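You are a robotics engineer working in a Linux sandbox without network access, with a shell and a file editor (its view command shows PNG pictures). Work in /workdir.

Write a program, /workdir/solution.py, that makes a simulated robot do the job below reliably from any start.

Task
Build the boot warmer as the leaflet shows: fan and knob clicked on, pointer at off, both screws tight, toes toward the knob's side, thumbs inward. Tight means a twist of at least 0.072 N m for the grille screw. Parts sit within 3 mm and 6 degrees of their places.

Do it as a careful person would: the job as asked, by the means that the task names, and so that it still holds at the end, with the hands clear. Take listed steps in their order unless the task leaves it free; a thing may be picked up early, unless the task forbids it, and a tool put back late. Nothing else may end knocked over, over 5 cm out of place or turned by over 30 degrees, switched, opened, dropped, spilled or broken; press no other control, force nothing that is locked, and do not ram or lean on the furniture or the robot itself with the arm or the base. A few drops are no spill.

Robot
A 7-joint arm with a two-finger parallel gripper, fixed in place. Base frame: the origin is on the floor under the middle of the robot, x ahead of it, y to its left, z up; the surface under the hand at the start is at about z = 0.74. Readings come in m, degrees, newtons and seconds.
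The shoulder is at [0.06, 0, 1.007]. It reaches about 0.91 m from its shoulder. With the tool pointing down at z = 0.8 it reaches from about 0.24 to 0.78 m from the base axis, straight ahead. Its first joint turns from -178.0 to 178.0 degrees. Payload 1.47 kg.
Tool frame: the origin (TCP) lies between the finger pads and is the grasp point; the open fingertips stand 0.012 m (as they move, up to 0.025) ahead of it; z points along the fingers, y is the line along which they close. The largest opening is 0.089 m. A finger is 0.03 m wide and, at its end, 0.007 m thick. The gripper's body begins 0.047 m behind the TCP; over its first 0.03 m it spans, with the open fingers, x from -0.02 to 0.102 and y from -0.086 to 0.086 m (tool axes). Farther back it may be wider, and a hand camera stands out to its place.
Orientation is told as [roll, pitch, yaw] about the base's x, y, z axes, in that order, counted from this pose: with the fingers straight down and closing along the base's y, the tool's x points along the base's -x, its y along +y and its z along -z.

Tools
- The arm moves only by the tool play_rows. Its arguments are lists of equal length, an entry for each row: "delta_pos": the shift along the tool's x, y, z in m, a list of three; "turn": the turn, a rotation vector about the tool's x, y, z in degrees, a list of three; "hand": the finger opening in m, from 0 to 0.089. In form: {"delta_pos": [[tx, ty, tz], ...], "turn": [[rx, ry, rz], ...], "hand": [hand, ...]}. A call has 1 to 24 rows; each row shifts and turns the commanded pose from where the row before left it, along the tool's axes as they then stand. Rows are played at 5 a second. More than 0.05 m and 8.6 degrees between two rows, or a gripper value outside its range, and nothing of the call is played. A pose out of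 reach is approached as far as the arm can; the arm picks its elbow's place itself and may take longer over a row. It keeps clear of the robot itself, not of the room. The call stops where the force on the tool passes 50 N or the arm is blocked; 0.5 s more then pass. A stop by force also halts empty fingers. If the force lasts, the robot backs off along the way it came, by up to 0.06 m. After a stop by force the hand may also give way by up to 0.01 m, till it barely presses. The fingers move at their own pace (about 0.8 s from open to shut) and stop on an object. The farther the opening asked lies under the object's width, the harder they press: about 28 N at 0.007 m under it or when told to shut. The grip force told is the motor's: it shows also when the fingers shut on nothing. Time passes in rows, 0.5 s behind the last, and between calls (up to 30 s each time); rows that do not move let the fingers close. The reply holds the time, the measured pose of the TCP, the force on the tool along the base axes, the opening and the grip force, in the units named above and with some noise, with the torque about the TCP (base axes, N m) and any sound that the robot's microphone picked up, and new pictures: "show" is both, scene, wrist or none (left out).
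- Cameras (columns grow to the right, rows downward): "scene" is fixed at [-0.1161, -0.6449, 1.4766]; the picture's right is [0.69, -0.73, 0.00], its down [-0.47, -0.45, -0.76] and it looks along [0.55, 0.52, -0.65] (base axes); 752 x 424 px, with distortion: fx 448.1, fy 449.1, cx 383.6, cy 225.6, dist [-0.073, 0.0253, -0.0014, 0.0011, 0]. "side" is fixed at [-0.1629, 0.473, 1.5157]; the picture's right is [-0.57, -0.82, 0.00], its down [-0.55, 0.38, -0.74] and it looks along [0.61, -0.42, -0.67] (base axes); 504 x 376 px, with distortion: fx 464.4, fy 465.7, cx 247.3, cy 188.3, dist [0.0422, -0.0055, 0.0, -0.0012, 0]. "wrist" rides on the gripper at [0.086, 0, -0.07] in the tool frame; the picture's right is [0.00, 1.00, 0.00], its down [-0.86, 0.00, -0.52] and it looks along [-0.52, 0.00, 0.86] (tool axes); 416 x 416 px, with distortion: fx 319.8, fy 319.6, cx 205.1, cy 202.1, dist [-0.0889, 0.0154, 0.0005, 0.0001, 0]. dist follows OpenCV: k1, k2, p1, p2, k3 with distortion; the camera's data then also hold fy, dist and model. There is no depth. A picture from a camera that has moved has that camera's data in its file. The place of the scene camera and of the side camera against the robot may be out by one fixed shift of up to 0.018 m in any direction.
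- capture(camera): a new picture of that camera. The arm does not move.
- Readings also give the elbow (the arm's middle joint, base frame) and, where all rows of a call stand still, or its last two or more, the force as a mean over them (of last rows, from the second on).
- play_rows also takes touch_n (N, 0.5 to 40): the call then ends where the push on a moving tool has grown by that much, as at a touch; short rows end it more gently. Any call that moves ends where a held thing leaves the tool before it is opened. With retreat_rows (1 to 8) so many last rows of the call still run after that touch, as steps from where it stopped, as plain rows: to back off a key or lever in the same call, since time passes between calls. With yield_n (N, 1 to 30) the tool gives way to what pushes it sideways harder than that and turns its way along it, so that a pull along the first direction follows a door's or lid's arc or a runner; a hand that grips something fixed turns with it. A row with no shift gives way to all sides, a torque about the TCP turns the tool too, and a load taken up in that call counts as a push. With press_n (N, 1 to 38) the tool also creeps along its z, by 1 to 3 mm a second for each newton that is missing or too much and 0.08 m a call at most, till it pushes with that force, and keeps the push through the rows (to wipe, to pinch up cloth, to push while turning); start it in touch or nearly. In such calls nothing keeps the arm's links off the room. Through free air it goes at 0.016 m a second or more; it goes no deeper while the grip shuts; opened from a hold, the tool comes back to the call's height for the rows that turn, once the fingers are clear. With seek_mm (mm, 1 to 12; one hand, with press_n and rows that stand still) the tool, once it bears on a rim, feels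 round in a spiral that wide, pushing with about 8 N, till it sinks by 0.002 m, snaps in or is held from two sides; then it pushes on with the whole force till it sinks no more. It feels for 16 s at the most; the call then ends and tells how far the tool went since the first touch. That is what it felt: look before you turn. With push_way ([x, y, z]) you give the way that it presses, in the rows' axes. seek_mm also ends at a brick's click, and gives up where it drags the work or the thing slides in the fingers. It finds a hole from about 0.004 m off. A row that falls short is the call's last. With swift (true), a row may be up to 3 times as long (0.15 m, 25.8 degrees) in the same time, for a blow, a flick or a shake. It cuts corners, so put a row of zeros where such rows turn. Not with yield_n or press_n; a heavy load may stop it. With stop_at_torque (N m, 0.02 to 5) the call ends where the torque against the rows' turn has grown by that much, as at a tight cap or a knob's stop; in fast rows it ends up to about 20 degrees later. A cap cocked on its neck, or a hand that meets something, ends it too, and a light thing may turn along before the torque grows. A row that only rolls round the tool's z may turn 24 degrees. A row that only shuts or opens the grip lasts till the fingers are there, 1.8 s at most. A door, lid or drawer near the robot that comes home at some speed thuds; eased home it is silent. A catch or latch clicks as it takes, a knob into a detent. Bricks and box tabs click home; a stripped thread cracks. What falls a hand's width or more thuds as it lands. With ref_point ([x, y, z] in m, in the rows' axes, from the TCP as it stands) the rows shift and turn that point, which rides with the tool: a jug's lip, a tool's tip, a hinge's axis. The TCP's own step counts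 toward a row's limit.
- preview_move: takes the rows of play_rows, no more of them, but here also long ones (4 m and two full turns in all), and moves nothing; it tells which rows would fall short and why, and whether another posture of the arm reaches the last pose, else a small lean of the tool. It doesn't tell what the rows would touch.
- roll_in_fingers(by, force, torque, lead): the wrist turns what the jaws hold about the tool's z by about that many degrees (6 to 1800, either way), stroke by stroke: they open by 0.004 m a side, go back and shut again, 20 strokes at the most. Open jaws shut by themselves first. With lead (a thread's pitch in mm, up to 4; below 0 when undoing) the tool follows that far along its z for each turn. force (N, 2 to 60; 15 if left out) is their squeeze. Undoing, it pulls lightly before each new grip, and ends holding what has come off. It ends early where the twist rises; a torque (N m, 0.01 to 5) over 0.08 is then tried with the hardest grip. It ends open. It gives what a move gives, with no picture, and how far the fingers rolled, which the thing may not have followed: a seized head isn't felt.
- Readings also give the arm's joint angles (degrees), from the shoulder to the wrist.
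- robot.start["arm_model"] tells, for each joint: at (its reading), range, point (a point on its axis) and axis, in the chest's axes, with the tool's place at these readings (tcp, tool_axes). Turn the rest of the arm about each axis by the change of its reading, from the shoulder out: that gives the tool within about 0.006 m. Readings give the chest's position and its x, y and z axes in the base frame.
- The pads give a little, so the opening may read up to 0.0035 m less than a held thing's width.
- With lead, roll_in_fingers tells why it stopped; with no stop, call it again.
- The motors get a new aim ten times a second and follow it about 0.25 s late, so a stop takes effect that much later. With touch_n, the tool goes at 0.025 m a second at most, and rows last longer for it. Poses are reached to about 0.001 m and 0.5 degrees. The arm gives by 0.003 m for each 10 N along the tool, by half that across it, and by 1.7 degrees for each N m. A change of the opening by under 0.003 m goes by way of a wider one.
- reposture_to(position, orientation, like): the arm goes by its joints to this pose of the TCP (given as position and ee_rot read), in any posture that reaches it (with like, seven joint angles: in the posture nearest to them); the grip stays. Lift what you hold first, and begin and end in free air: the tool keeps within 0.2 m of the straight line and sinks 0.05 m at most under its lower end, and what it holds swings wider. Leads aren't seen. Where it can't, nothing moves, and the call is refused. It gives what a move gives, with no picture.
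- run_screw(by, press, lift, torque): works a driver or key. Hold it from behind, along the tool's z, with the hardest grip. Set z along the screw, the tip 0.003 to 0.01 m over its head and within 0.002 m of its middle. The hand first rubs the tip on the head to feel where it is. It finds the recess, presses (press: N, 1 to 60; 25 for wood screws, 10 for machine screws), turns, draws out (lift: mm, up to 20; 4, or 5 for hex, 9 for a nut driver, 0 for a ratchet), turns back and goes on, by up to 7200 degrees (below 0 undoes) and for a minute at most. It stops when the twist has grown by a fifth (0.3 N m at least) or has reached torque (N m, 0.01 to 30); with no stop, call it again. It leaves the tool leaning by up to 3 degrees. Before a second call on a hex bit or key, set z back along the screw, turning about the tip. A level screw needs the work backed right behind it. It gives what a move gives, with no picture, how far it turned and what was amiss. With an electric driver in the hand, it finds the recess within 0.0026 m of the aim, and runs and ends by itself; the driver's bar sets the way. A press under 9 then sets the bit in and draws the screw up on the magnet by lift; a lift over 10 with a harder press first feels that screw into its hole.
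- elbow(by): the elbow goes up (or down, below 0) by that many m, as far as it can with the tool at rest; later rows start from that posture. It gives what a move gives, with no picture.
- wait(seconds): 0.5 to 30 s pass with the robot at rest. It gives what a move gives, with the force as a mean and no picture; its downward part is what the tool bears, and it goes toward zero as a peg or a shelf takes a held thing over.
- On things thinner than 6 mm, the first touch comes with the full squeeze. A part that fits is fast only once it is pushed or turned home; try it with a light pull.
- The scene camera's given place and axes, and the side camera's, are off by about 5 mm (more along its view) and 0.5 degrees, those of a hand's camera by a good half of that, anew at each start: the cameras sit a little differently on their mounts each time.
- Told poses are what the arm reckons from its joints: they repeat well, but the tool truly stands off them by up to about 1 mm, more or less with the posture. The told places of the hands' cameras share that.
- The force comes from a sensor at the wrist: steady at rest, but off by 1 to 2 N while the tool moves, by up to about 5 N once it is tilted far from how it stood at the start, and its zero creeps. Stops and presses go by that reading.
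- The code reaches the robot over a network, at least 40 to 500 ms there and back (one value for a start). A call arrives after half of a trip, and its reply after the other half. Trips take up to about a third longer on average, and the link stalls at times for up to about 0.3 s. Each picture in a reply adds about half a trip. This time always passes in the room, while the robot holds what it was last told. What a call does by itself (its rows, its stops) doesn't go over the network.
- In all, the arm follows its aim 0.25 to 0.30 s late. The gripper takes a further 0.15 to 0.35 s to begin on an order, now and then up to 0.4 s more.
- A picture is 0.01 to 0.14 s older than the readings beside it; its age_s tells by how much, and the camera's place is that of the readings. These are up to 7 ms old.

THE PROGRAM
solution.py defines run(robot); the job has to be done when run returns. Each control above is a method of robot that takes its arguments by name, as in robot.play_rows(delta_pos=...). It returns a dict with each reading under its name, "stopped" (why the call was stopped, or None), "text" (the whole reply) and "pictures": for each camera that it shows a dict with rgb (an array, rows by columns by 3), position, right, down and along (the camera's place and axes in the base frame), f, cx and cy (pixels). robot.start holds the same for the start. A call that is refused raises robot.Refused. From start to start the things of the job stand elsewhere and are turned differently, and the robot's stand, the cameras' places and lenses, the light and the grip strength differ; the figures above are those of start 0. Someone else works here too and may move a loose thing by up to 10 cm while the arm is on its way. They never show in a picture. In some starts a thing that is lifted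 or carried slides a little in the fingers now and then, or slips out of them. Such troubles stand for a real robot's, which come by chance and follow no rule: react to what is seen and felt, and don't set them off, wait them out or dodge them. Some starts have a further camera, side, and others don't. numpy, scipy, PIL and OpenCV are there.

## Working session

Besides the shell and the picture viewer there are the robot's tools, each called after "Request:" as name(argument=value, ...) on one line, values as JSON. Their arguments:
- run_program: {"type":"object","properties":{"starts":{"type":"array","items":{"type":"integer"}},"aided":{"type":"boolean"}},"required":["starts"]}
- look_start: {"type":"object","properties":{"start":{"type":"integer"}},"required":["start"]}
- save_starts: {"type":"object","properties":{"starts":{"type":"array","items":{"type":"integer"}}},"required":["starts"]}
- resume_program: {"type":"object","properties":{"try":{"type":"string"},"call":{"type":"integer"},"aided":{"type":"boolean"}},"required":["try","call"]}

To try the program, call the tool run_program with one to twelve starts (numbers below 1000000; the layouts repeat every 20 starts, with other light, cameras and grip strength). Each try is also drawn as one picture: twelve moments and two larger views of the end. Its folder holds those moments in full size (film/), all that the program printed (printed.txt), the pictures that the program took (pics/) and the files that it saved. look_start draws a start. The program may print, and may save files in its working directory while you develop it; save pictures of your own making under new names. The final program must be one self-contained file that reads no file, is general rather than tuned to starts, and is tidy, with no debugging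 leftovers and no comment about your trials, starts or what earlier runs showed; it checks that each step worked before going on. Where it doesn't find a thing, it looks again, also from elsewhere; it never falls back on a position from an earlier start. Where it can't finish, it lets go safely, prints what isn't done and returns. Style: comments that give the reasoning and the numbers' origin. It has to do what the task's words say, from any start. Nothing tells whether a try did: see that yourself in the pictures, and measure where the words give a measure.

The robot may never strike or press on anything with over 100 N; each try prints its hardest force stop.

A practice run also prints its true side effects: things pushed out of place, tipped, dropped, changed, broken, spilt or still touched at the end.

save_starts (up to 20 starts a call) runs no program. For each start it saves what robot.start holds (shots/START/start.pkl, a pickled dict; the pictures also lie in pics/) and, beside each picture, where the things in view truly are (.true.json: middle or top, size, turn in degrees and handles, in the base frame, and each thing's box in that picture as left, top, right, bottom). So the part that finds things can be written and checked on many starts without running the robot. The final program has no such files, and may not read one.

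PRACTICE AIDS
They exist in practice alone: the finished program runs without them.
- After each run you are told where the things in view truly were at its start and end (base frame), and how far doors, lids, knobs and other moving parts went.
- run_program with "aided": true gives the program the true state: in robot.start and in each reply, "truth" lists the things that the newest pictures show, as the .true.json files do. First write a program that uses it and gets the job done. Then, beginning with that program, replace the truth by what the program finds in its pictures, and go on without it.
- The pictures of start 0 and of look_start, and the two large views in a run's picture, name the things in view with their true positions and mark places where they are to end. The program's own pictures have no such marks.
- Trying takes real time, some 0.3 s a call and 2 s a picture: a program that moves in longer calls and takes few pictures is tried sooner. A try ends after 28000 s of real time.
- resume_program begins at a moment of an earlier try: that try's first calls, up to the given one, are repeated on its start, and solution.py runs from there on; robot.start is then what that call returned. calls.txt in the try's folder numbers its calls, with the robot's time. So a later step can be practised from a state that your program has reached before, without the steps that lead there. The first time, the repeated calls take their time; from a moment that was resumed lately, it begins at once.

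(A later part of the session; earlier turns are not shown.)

```bash
cd /workdir && ls -la . src runs && cat devlib.py && cat solution.py
```

```text
.:
total 76
drwxr-xr-x  9 agent agent 4096 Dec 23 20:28 .
drwxr-xr-x 22 root  root  4096 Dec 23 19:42 ..
drwxr-xr-x  2 agent agent 4096 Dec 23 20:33 __pycache__
-rw-r--r--  1 agent agent 3043 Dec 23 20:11 bcal.py
-rw-r--r--  1 agent agent 1405 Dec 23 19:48 camlib.py
-rw-r--r--  1 agent agent 6569 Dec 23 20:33 devlib.py
-rw-r--r--  1 agent agent 3588 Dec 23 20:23 m1.py
-rw-r--r--  1 agent agent 3301 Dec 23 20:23 mfit.py
-rw-r--r--  1 agent agent  494 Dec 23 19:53 mont.py
-rw-r--r--  1 agent agent 1003 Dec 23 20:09 ov.py
drwxr-xr-x  2 agent agent 4096 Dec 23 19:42 pics
drwxr-xr-x 11 agent agent 4096 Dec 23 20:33 runs
drwxr-xr-x 22 agent agent 4096 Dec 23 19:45 shots
-rwxr-xr-x  1 agent agent  246 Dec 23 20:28 sl.sh
-rw-r--r--  1 agent agent  598 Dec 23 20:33 solution.py
drwxr-xr-x  2 agent agent 4096 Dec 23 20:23 src
drwxr-xr-x  3 agent agent 4096 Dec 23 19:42 start0
drwxr-xr-x  2 agent agent 4096 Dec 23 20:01 v

runs:
total 44
drwxr-xr-x 11 agent agent 4096 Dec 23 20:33 .
drwxr-xr-x  9 agent agent 4096 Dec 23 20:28 ..
drwxr-xr-x  3 agent agent 4096 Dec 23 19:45 002_start1
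drwxr-xr-x  4 agent agent 4096 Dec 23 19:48 003_start0
drwxr-xr-x  4 agent agent 4096 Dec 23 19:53 004_start0
drwxr-xr-x  4 agent agent 4096 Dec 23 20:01 005_start0
drwxr-xr-x  4 agent agent 4096 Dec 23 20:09 006_start0
drwxr-xr-x  4 agent agent 4096 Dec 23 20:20 007_start0
drwxr-xr-x  4 agent agent 4096 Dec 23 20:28 008_start0
drwxr-xr-x  4 agent agent 4096 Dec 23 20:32 009_start0
drwxr-xr-x  4 agent agent 4096 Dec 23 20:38 010_start0

src:
total 32
drwxr-xr-x 2 agent agent 4096 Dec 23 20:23 .
drwxr-xr-x 9 agent agent 4096 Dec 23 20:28 ..
-rw-r--r-- 1 agent agent 5002 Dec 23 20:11 a_geom.py
-rw-r--r-- 1 agent agent 1083 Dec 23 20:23 b0_hand.py
-rw-r--r-- 1 agent agent 9858 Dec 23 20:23 c_edges.py
import numpy as np, cv2, pickle, time
from scipy.spatial.transform import Rotation as Rot
R0=np.diag([-1.,1.,-1.])
def rpy2R(rpy): return Rot.from_euler('xyz',rpy,degrees=True).as_matrix()@R0
def R2rpy(R): return Rot.from_matrix(R@R0.T).as_euler('xyz',degrees=True)
def rodr(v): return cv2.Rodrigues(np.asarray(v,float))[0]
def rlog(R): return Rot.from_matrix(R).as_rotvec()
def wrap(a,p=360): return (a+p/2)%p-p/2
class Kin:
    def __init__(s,start):
        m=start['arm_model']; c=np.array(start['chest position']); A=np.array(start['chest axes']).T
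        s.at=np.array(m['at']); s.lim=np.array(m['range']); s.pt=np.array(m['point'])@A.T+c; s.ax=np.array(m['axis'])@A.T
        s.ax/=np.linalg.norm(s.ax,axis=1,keepdims=True)
        s.p=A@m['tcp']+c; s.R=Rot.from_matrix(A@np.array(m['tool_axes']).T).as_matrix()
    def fk(s,q):
        R=np.eye(3); t=np.zeros(3); P=[];A=[]
        for i in range(7):
            P.append(R@s.pt[i]+t); A.append(R@s.ax[i])
            Q=rodr(s.ax[i]*np.radians(q[i]-s.at[i])); t=t+R@(s.pt[i]-Q@s.pt[i]); R=R@Q
        return R@s.p+t,R@s.R,np.array(P),np.array(A)
    def ik(s,p,R):
        az=np.degrees(np.arctan2(p[1],p[0]-0.06)); yaw=np.degrees(np.arctan2(-R[0,1],R[1,1]))
        q=np.array([az,0,0,105,0,75,wrap(az-yaw+180)]); free=[0,1,3,4,5,6]
        for it in range(60):
            a,B,P,A=s.fk(q); e=np.r_[p-a,0.3*rlog(R@B.T)]
            if np.linalg.norm(e)<1e-5: q[6]=wrap(q[6]); return q
            J=np.vstack([np.cross(A,a-P).T,0.3*A.T])[:,free]
            d=J.T@np.linalg.solve(J@J.T+1e-4*np.eye(6),e)
            q[free]+=np.degrees(d)*min(1,0.4/np.abs(d).max())
        return None
class Arm:
    def __init__(s,robot):
        s.r=robot; s.last=robot.start; s.sync(); s.hand=min(0.089,robot.start['opening']); s.kin=Kin(robot.start)
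    def sync(s):
        s.p=np.array(s.last['position']); s.R=rpy2R(s.last['ee_rot'])
    def show(s,tag=''):
        o=s.last; print(tag,'t',o['clock'],'p',o['position'],o['ee_rot'],'F',o['force'],'T',o['torque'],'op',o['opening'],o['gripper_force'],'|',[l for l in o['text'].split('\n') if l.split(':')[0] not in ('clock','position','ee_rot','force','torque','opening','gripper_force','joint angles','elbow','chest position','chest axes',"joints allow a turn about the tool's z of")])
    def go(s,p=None,R=None,hand=None,step=0.045,ang=8,still=0,**kw):
        p=s.p if p is None else np.array(p,float); R=s.R if R is None else R
        if hand is not None: s.hand=hand
        rv=rlog(s.R.T@R)
        n=int(max(1,np.ceil(np.linalg.norm(p-s.p)/step),np.ceil(np.degrees(np.linalg.norm(rv))/ang)))
        d=(p-s.p)/n; Rc=s.R; rows=[]
        for i in range(n):
            rows.append(((Rc.T@d).tolist(),np.degrees(rv/n).tolist())); Rc=Rc@rodr(rv/n)
        rows+=[([0,0,0],[0,0,0])]*still
        for i in range(0,len(rows),24):
            c=rows[i:i+24]
            s.last=s.r.play_rows(delta_pos=[a for a,b in c],turn=[b for a,b in c],hand=[s.hand]*len(c),**kw)
            if s.last['stopped']: s.sync(); return s.last
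        s.p,s.R=p,R
        if np.linalg.norm(s.p-s.last['position'])>0.012 or kw.get('press_n'): 
            if not kw.get('press_n'): s.show('OFF')
            s.sync()
        return s.last
    def repost(s,p,R):
        q=s.kin.ik(np.array(p,float),R)
        q[6]=np.clip(q[6],-174,174)
        s.last=s.r.reposture_to(position=list(map(float,p)),orientation=R2rpy(R).tolist(),like=q.tolist()); s.p,s.R=np.array(p,float),R
        return q
    def hop(s,p,R,z=0.94):
        if s.p[2]<z-0.002: s.go([s.p[0],s.p[1],z])
        s.repost([p[0],p[1],max(z,p[2])],R)
        if p[2]<z: s.go(p,still=2)
    def snap(s,name,cam='wrist'):
        o=s.r.capture(camera=cam); c=o['pictures'][cam]; o['arm']={k:v for k,v in s.last.items() if k!='pictures'}
        pickle.dump(o,open(f'{name}.pkl','wb')); cv2.imwrite(f'{name}.png',c['rgb'][...,::-1]); return c
CAMP=np.array([0.086,0,-0.07]); CAMA=np.array([-0.517,0,0.856])
def view(target,dist,rpy):
    R=rpy2R(rpy); return np.array(target)-R@(CAMP+dist*CAMA),R
import builtins
_log=None
def log(*a):
    global _log
    if _log is None: _log=open('log.txt','w')
    builtins.print(*a,file=_log,flush=True)
print=log
def tip(w): return 0.012+0.055*(np.sqrt(1-((w/2-0.009)/0.055)**2)-0.7643)
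def Y(y): return rpy2R([0,0,y])
def Bp(u,v,z=0): return np.array([0.5136+v/1000,-0.0510-u/1000,0.795+z/1000])
def mkarm(robot):
    if 'arm_model' not in robot.start: robot.start['arm_model']=(s0:=pickle.load(open('/workdir/shots/0/start.pkl','rb')))['arm_model']
    a=Arm(robot); return a
def pick(a,k,xy,zt,yaw,w,sq=0.008,off=0,z=0.94):
    "returns the height of the TCP over the part's foot"
    a.go([a.p[0],a.p[1],max(z,a.p[2])],hand=min(0.089,w+0.02))
    p=np.r_[xy,0.74+zt+tip(w)]+Y(yaw)[:,0]*off
    a.hop(p+[0,0,0.04],Y(yaw),z); a.go(p,still=2,step=0.02); fix(a)
    a.go(hand=max(0,w-sq),still=2); a.show(k+' shut'); e=np.array(a.last['position'])-p; print('   err',e.round(4)*1000)
    a.go(p+[0,0,0.1]); return a.last['position'][2]-0.1-0.74
def fix(a):
    p,R=a.p.copy(),a.R.copy()
    e=p-np.array(a.last['position'])
    if np.linalg.norm(e)>0.00025:
        a.go(p+e,still=2); a.p=p
def foot(a,h,tag): 
    a.show(tag); print('    -> foot at',round((a.last['position'][2]-h-0.795)*1000,1),'uv',np.round([(-0.051-a.last['position'][1])*1000,(a.last['position'][0]-0.5136)*1000],1))
def put(a,k,u,v,yaw,h,z0,z1,touch=3,off=0,z=0.94):
    p=Bp(u,v,z0)+[0,0,h]+Y(yaw)[:,0]*off
    a.hop(p,Y(yaw),z); fix(a); a.snap(k+'_over')
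    a.go(p+[0,0,(z1-z0)/1000],touch_n=touch,step=0.003); foot(a,h,k+' touch')
def press(a,k,h,n,rows=6,**kw):
    a.go(still=rows,press_n=n,**kw); foot(a,h,f'{k} press {n} {kw}')
def strokes(a,off,half,n,shut=0.0,opn=0.0125,rows=None,**kw):
    "turn from -half to +half about the point off along the tool's x, then open and return"
    k=int(np.ceil(2*half/8.5)); z=[0,0,0]
    T=[];Hh=[]
    for i in range(n):
        T+=[z]+[[0,0,2*half/k]]*k+[z]+[[0,0,-2*half/k]]*k; Hh+=[shut]*(k+1)+[opn]*(k+1)
    a.last=a.r.play_rows(delta_pos=[z]*len(T),turn=T,hand=Hh,ref_point=[off,0,0],**kw)
def turn(a,off,by,hand,still=2,**kw):
    k=int(np.ceil(abs(by)/8.5)); z=[0,0,0]
    T=[[0,0,by/k]]*k+[z]*still
    a.last=a.r.play_rows(delta_pos=[z]*len(T),turn=T,hand=[hand]*len(T),ref_point=[off,0,0],**kw); a.hand=hand
    c=a.p+a.R[:,0]*off; a.R=a.R@rodr([0,0,np.radians(by)]); a.p=c-a.R[:,0]*off
    if a.last['stopped']: a.sync()
def twist(a,off):
    o=a.last; R=rpy2R(o['ee_rot']); r=R[:,0]*off
    return float((np.array(o['torque'])-np.cross(r,o['force']))[2])
import sys; sys.path.insert(0,'/workdir')
from devlib import *
def run(robot):
    a=mkarm(robot); off=0.011; z=[0,0,0]
    for i in range(45):
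        k=6; T=[z]+[[0,0,-50/k]]*k+[z]+[[0,0,50/k]]*k+[z]; Hh=[0.0125]*(k+1)+[0.001]*(k+2)
        a.last=o=robot.play_rows(delta_pos=[z]*len(T),turn=T,hand=Hh,ref_point=[off,0,0])
        print(i,o['clock'],round(twist(a,off),3),o['force'],o['torque'],o['position'],o['ee_rot'],o['opening'],o['stopped'],[l for l in o['text'].split('\n') if 'heard' in l])
        if i%5==0: a.snap(f'roll{i}')
        if abs(twist(a,off))>0.06: break
    a.snap('end')
```

```bash
cd /workdir && cat src/a_geom.py src/b0_hand.py src/c_edges.py
```

```text
import itertools

import cv2
import numpy as np
from scipy.spatial import ConvexHull
from scipy.spatial.transform import Rotation

MM = 0.001
UP = np.array([0.0, 0.0, 1.0])


# ---------------------------------------------------------------- geometry
# A pose is a 4 x 4 matrix. Lengths are in m and angles in degrees.

def pose(position=(0, 0, 0), axes=None):
    out = np.eye(4)
    out[:3, 3] = position
    if axes is not None:
        out[:3, :3] = axes
    return out


def rotation(vector):
    """The matrix of a rotation vector in degrees."""
    return cv2.Rodrigues(np.radians(np.asarray(vector, float)))[0]


def rotation_vector(axes):
    return Rotation.from_matrix(axes).as_rotvec(degrees=True)


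def spin(yaw, position=(0, 0, 0)):
    return pose(position, rotation([0, 0, yaw]))


def inverse(frame):
    return pose(-frame[:3, :3].T @ frame[:3, 3], frame[:3, :3].T)


def carry(frame, points):
    """Points given in a frame, told in the frame's parent."""
    return np.asarray(points, float) @ frame[:3, :3].T + frame[:3, 3]


def shifted(frame, by):
    return pose(frame[:3, 3] + by, frame[:3, :3])


def heading(vector):
    return np.degrees(np.arctan2(vector[1], vector[0]))


def wrap(angle, period=360.0):
    return (angle + period / 2) % period - period / 2


def unit(vector):
    return vector / np.linalg.norm(vector, axis=-1, keepdims=True)


def angle_between(a, b):
    return np.degrees(np.arccos(np.clip(unit(np.asarray(a, float)) @ unit(np.asarray(b, float)), -1, 1)))


def apart(a, b):
    """The level distance between two poses."""
    return np.linalg.norm(a[:2, 3] - b[:2, 3])


def nudged(frame, step):
    """The pose shifted by step[:3] and turned about its origin by step[3:] (radians), in the parent's axes."""
    return pose(frame[:3, 3] + step[:3], rotation(np.degrees(step[3:])) @ frame[:3, :3])


class Solid:
    """A convex body: its corners, its face planes, and its edges with the two faces that meet in each."""

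    def __init__(self, points):
        points = np.asarray(points, float)
        hull = ConvexHull(points)
        self.corners = points[hull.vertices]
        self.planes = np.unique(hull.equations.round(6), axis=0)
        ends, faces = [], []
        for face, (simplex, neighbours) in enumerate(zip(hull.simplices, hull.neighbors)):
            for opposite, other in enumerate(neighbours):
                pair = hull.equations[[face, other], :3]
                if other > face and pair[0] @ pair[1] < 0.99999:
                    ends.append(points[np.delete(simplex, opposite)])
                    faces.append(pair)
        self.ends, self.faces = np.array(ends), np.array(faces)

    def distance(self, points):
        """How far points lie outside; near corners it tells too little, which errs on the safe side."""
        return (points @ self.planes[:, :3].T + self.planes[:, 3]).max(-1)

    def hides(self, eye, points, swell):
        """Whether the body, grown by swell, lies between the eye and each point."""
        start = self.planes[:, :3] @ eye + self.planes[:, 3] - swell
        slope = (points - eye) @ self.planes[:, :3].T
        crossing = -start / np.where(np.abs(slope) < 1e-12, 1e-12, slope)
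        enter = np.where(slope < 0, crossing, 0).max(1)
        leave = np.where(slope >= 0, crossing, 1).min(1)
        return enter < np.minimum(leave, 1)


def oblong(width, depth, z, radius=0.0, x=0.0, y=0.0, steps=3):
    """The corners (m) of a level rectangle given in mm, rounded by radius, counter-clockwise."""
    points = []
    for quarter, (sx, sy) in enumerate([(1, 1), (-1, 1), (-1, -1), (1, -1)]):
        for angle in np.radians(90 * quarter + np.linspace(0, 90, steps + 1 if radius else 1)):
            points.append([x + sx * (width / 2 - radius) + radius * np.cos(angle),
                           y + sy * (depth / 2 - radius) + radius * np.sin(angle), z])
    return np.array(points) * MM


def circle(diameter, z, x=0.0, y=0.0, steps=20):
    angles = np.linspace(0, 2 * np.pi, steps, endpoint=False)
    return np.stack([x + diameter / 2 * np.cos(angles), y + diameter / 2 * np.sin(angles),
                     np.full(steps, z)], 1) * MM


def loft(*outlines):
    return Solid(np.vstack(outlines))


def block(width, depth, low, high, radius=0.0, x=0.0, y=0.0):
    return loft(oblong(width, depth, low, radius, x, y), oblong(width, depth, high, radius, x, y))


def cylinder(diameter, low, high, x=0.0, y=0.0):
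    return loft(circle(diameter, low, x, y), circle(diameter, high, x, y))


def along_edges(ends, spacing):
    """Evenly spread points on line segments: the points, their directions, and each one's segment."""
    span = ends[:, 1] - ends[:, 0]
    length = np.linalg.norm(span, axis=1)
    total = np.cumsum(length)
    at = np.arange(spacing / 2, total[-1], spacing) if len(ends) else np.zeros(0)
    index = np.searchsorted(total, at)
    way = span[index] / length[index, None]
    return ends[index, 1] - way * (total[index] - at)[:, None], way, index


# ---------------------------------------------------------------- the hand's shape

def tip_depth(opening):
    """How far the fingertips stand ahead of the TCP. They ride on 55 mm links: 12 mm open, 25 mm shut."""
    return 0.012 + 0.055 * (np.sqrt(1 - ((opening / 2 - 0.009) / 0.055) ** 2) - 0.7643)


def finger_solids(opening, known={}):
    """The fingers and their links in the tool frame, sized from pictures of the hand."""
    key = round(opening / MM * 2) / 2
    if key not in known:
        half, tip = key / 2, tip_depth(key * MM) / MM
        known[key] = []
        for side in (-1, 1):
            known[key] += [
                block(30, 7, tip - 42, tip, y=side * (half + 3.5)),
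                block(30, 13, tip - 42, tip - 8, y=side * (half + 8)),
                loft(oblong(22, 17, tip - 40, y=side * (half + 10)), oblong(22, 17, tip - 54, y=side * (half + 10)),
                     oblong(22, 1, tip - 72, y=side * (half + 41)), oblong(22, 1, tip - 84, y=side * (half + 41)),
                     oblong(22, 14, -62, y=side * 20))]
    return known[key]


# ---------------------------------------------------------------- pictures and edge fitting

class Picture:
    """A picture with its camera. frame is the camera's pose: x right, y down, z along the view."""

    def __init__(self, data, tool=None, opening=None):
        self.rgb = np.asarray(data["rgb"])[..., :3]
        self.size = np.array(self.rgb.shape[1::-1])
        self.focal = np.array([data["f"], data.get("fy", data["f"])], float)
        self.centre = np.array([data["cx"], data["cy"]], float)
        self.dist = np.array(data.get("dist", [0] * 5), float)
        axes = Rotation.from_matrix(np.array([data["right"], data["down"], data["along"]]).T).as_matrix()
        self.told = pose(data["position"], axes)
        self.frame = self.told
        self.tool, self.opening = tool, opening
        self.cache = {}

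    @property
    def eye(self):
        return self.frame[:3, 3]

    def project(self, points):
        seen = (np.asarray(points, float) - self.eye) @ self.frame[:3, :3]
        depth = np.maximum(seen[..., 2], 1e-3)
        x, y = np.clip(seen[..., 0] / depth, -3, 3), np.clip(seen[..., 1] / depth, -3, 3)
        k1, k2, p1, p2, k3 = self.dist
        r2 = np.minimum(x * x + y * y, 1.5)  # the lens polynomial means nothing far outside the picture
        gain = 1 + r2 * (k1 + r2 * (k2 + r2 * k3))
        return np.stack([x * gain + 2 * p1 * x * y + p2 * (r2 + 2 * x * x),
                         y * gain + p1 * (r2 + 2 * y * y) + 2 * p2 * x * y], -1) * self.focal + self.centre

    def rays(self, pixels):
        flat = (np.asarray(pixels, float).reshape(-1, 1, 2) - self.centre) / self.focal
        flat = cv2.undistortPoints(flat, np.eye(3), self.dist).reshape(-1, 2)
        return unit(np.c_[flat, np.ones(len(flat))] @ self.frame[:3, :3].T)

    def on_level(self, pixels, z):
        rays = self.rays(pixels)
        return self.eye + rays * ((z - self.eye[2]) / np.minimum(rays[:, 2:], -1e-3))

    def paint(self, mask, corners, value=1):
        """Fills the outline of a convex body's corners into a mask."""
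        if np.all((corners - self.eye) @ self.frame[:3, 2] > 0.01):
            outline = cv2.convexHull((self.project(corners) * 8).round().astype(np.int32))
            cv2.fillConvexPoly(mask, outline, value, shift=3)

    @property
    def clear(self):
        """1 where the picture is not taken up by the robot's own fingers."""
        if "clear" not in self.cache:
            mask = np.zeros(self.rgb.shape[:2], np.uint8)
            if self.tool is not None:
                for solid in finger_solids(self.opening):
                    self.paint(mask, carry(self.tool, solid.corners))
            self.cache["clear"] = 1 - cv2.dilate(mask, np.ones((7, 7), np.uint8))
        return self.cache["clear"]

    def sample(self, image, pixels):
        """Values of an image between its pixels; 0 outside it."""
        flat = np.asarray(pixels, np.float32).reshape(-1, 2)
        padded = np.zeros((-(-max(len(flat), 1) // 1024) * 1024, 2), np.float32)
        padded[:len(flat)] = flat
        values = cv2.remap(image, padded.reshape(-1, 1024, 2), None, cv2.INTER_LINEAR)
        return values.reshape((-1,) + image.shape[2:])[:len(flat)].reshape(pixels.shape[:-1] + image.shape[2:])

    @property
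    def opponent(self):
        """Brightness and two colour differences. Brightness counts half, since shadows change it most."""
        if "opponent" not in self.cache:
            mix = np.array([[0.17, 0.17, 0.16], [0.8, -1.0, 0.0], [0.0, 0.72, -1.0]], np.float32)
            self.cache["opponent"] = cv2.GaussianBlur(self.rgb.astype(np.float32) @ mix.T, (0, 0), 0.7)
        return self.cache["opponent"]


class Mark:
    """A closed line on a level face. sign is 1 if it is darker inside, -1 if lighter, 0 if either."""

    def __init__(self, outline, sign=0, facing=1):
        self.ends = np.stack([outline, np.roll(outline, -1, 0)], 1)
        self.sign, self.facing = sign, facing


class Shape:
    """A thing as convex solids, with marks drawn on them."""

    def __init__(self, solids, marks=()):
        self.solids, self.marks = list(solids), list(marks)
        self.corners = np.vstack([solid.corners for solid in self.solids])
        self.middle = (self.corners.min(0) + self.corners.max(0)) / 2
        self.radius = np.linalg.norm(self.corners - self.middle, axis=1).max()

    def edges(self, eye, spacing):
        """Points on the outlines, sharp creases and marks seen from eye: points, directions, signs."""
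        found = []
        for solid in self.solids:
            front = np.einsum("efk,ek->ef", solid.faces, eye - solid.ends[:, 0]) > 0
            sharp = np.einsum("ek,ek->e", solid.faces[:, 0], solid.faces[:, 1]) < 0.3
            ends = solid.ends[(front[:, 0] != front[:, 1]) | (front.all(1) & sharp)]
            points, ways, _ = along_edges(ends, spacing)
            seen = np.ones(len(points), bool)
            for other in self.solids:
                if other is not solid:
                    seen &= ~other.hides(eye, points, 0.3 * MM)
            found.append((points[seen], ways[seen], np.zeros(seen.sum())))
        for mark in self.marks:
            if (eye[2] - mark.ends[0, 0, 2]) * mark.facing > 0.25 * np.linalg.norm(eye - mark.ends[0, 0]):
                points, ways, _ = along_edges(mark.ends, spacing)
                seen = np.ones(len(points), bool)
                for solid in self.solids:
                    seen &= ~solid.hides(eye, points + mark.facing * 0.3 * MM * UP, 0)
                found.append((points[seen], ways[seen] * mark.facing, np.full(seen.sum(), mark.sign)))
        return [np.concatenate(column) for column in zip(*found)]


class Edges:
    """A shape's edge points in one picture, each with the offset (px) to the edge that the picture shows there."""

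    def __init__(self, picture, shape, frame, reach, others=()):
        eye = carry(inverse(frame), picture.eye)
        spacing = max(3.0 * np.linalg.norm(eye - shape.middle) / picture.focal[0], shape.radius / 60)
        points, ways, signs = shape.edges(eye, spacing)
        placed = carry(frame, points)
        pixels = picture.project(placed)
        along = picture.project(placed + 1e-4 * ways @ frame[:3, :3].T) - pixels
        use = (picture.sample(picture.clear, pixels) > 0) & np.all((pixels > 5) & (pixels < picture.size - 6), 1)
        use &= np.linalg.norm(along, axis=1) > 1e-4
        for other, where in others:
            back = inverse(where)
            for solid in other.solids:
                use &= ~solid.hides(carry(back, picture.eye), carry(back, placed), 1.5 * MM)
        self.picture, self.points, pixels, along = picture, points[use], pixels[use], unit(along[use])
        self.normals = np.stack([-along[:, 1], along[:, 0]], 1)

        steps = np.arange(-reach - 1.5, reach + 1.51, 0.5)
        grid = pixels[:, None] + steps[:, None] * self.normals[:, None]
        profile = sum(picture.sample(picture.opponent, grid + k * along[:, None]) for k in (-1, 0, 1)) / 3
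        slope, steps = (profile[:, 3:] - profile[:, :-3]) / 1.5, (steps[3:] + steps[:-3]) / 2
        signs = signs[use, None]
        strength = np.where(signs == 0, np.linalg.norm(slope, axis=2), 2 * signs * slope[..., 0])
        left, mid, right = strength[:, :-2], strength[:, 1:-1], strength[:, 2:]
        # Of several edges the nearer is preferred, unless a farther one is much stronger.
        merit = np.sqrt(np.maximum(mid, 0)) * np.exp(-0.5 * (steps[1:-1] / reach) ** 2) * ((mid >= left) & (mid > right))
        best, rows = merit.argmax(1), np.arange(len(pixels))
        left, mid, right = left[rows, best], mid[rows, best], right[rows, best]
        self.offsets = steps[best + 1] + 0.25 * np.clip((left - right) / np.minimum(left - 2 * mid + right, -1e-6), -1, 1)
        self.targets = pixels + self.offsets[:, None] * self.normals
        # Grain makes slopes of up to 2 grey levels per pixel; from 8 on an edge counts in full.
        self.weights = np.clip((mid - 2) / 6, 0, 1) * (merit[rows, best] > 0)

    def misses(self, frame):
        return np.einsum("nk,nk->n", self.picture.project(carry(frame, self.points)) - self.targets, self.normals)


LEVEL = np.eye(6)[[0, 1, 5]]  # the ways a thing can move on a level surface


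def robust_step(misses, weights, count, scale, stiffness):
    """Gauss-Newton with Cauchy weights on misses(step); stiffness pulls each parameter toward no change."""
    step = np.zeros(count)
    rest = misses(step)
    slopes = np.stack([(misses(1e-5 * way) - rest) / 1e-5 for way in np.eye(count)], 1)
    for _ in range(6):
        weighted = slopes.T * (weights / (1 + ((rest + slopes @ step) / scale) ** 2))
        step = -np.linalg.solve(weighted @ slopes + np.diag(stiffness), weighted @ rest)
    return step


def fit(shape, frame, pictures, freedom=LEVEL, reaches=(5, 3, 2, 2), others=()):
    """Moves a pose along the given freedoms till the shape's edges lie on those in the pictures.

    Gives the pose and the share of the shape's visible edge that the pictures bear out to within 1 px.
    """
    # What the edges leave undecided stays as it is: 10 mm or 0.5 rad cost as much as one pixel.
    stiffness = np.abs(freedom) @ np.array([1e4] * 3 + [4.0] * 3)
    for reach in reaches:
        edges = [Edges(picture, shape, frame, reach, others) for picture in pictures]
        weights = np.concatenate([e.weights for e in edges])
        if weights.sum() < 4:
            return frame, 0.0

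        def misses(step):
            return np.concatenate([e.misses(nudged(frame, step @ freedom)) for e in edges])

        step = robust_step(misses, weights, len(freedom), max(0.5, reach / 4), stiffness)
        share = np.mean(np.minimum(2 * weights, 1) * (np.abs(misses(step)) < 1))
        frame = nudged(frame, step @ freedom)
    return frame, share
```

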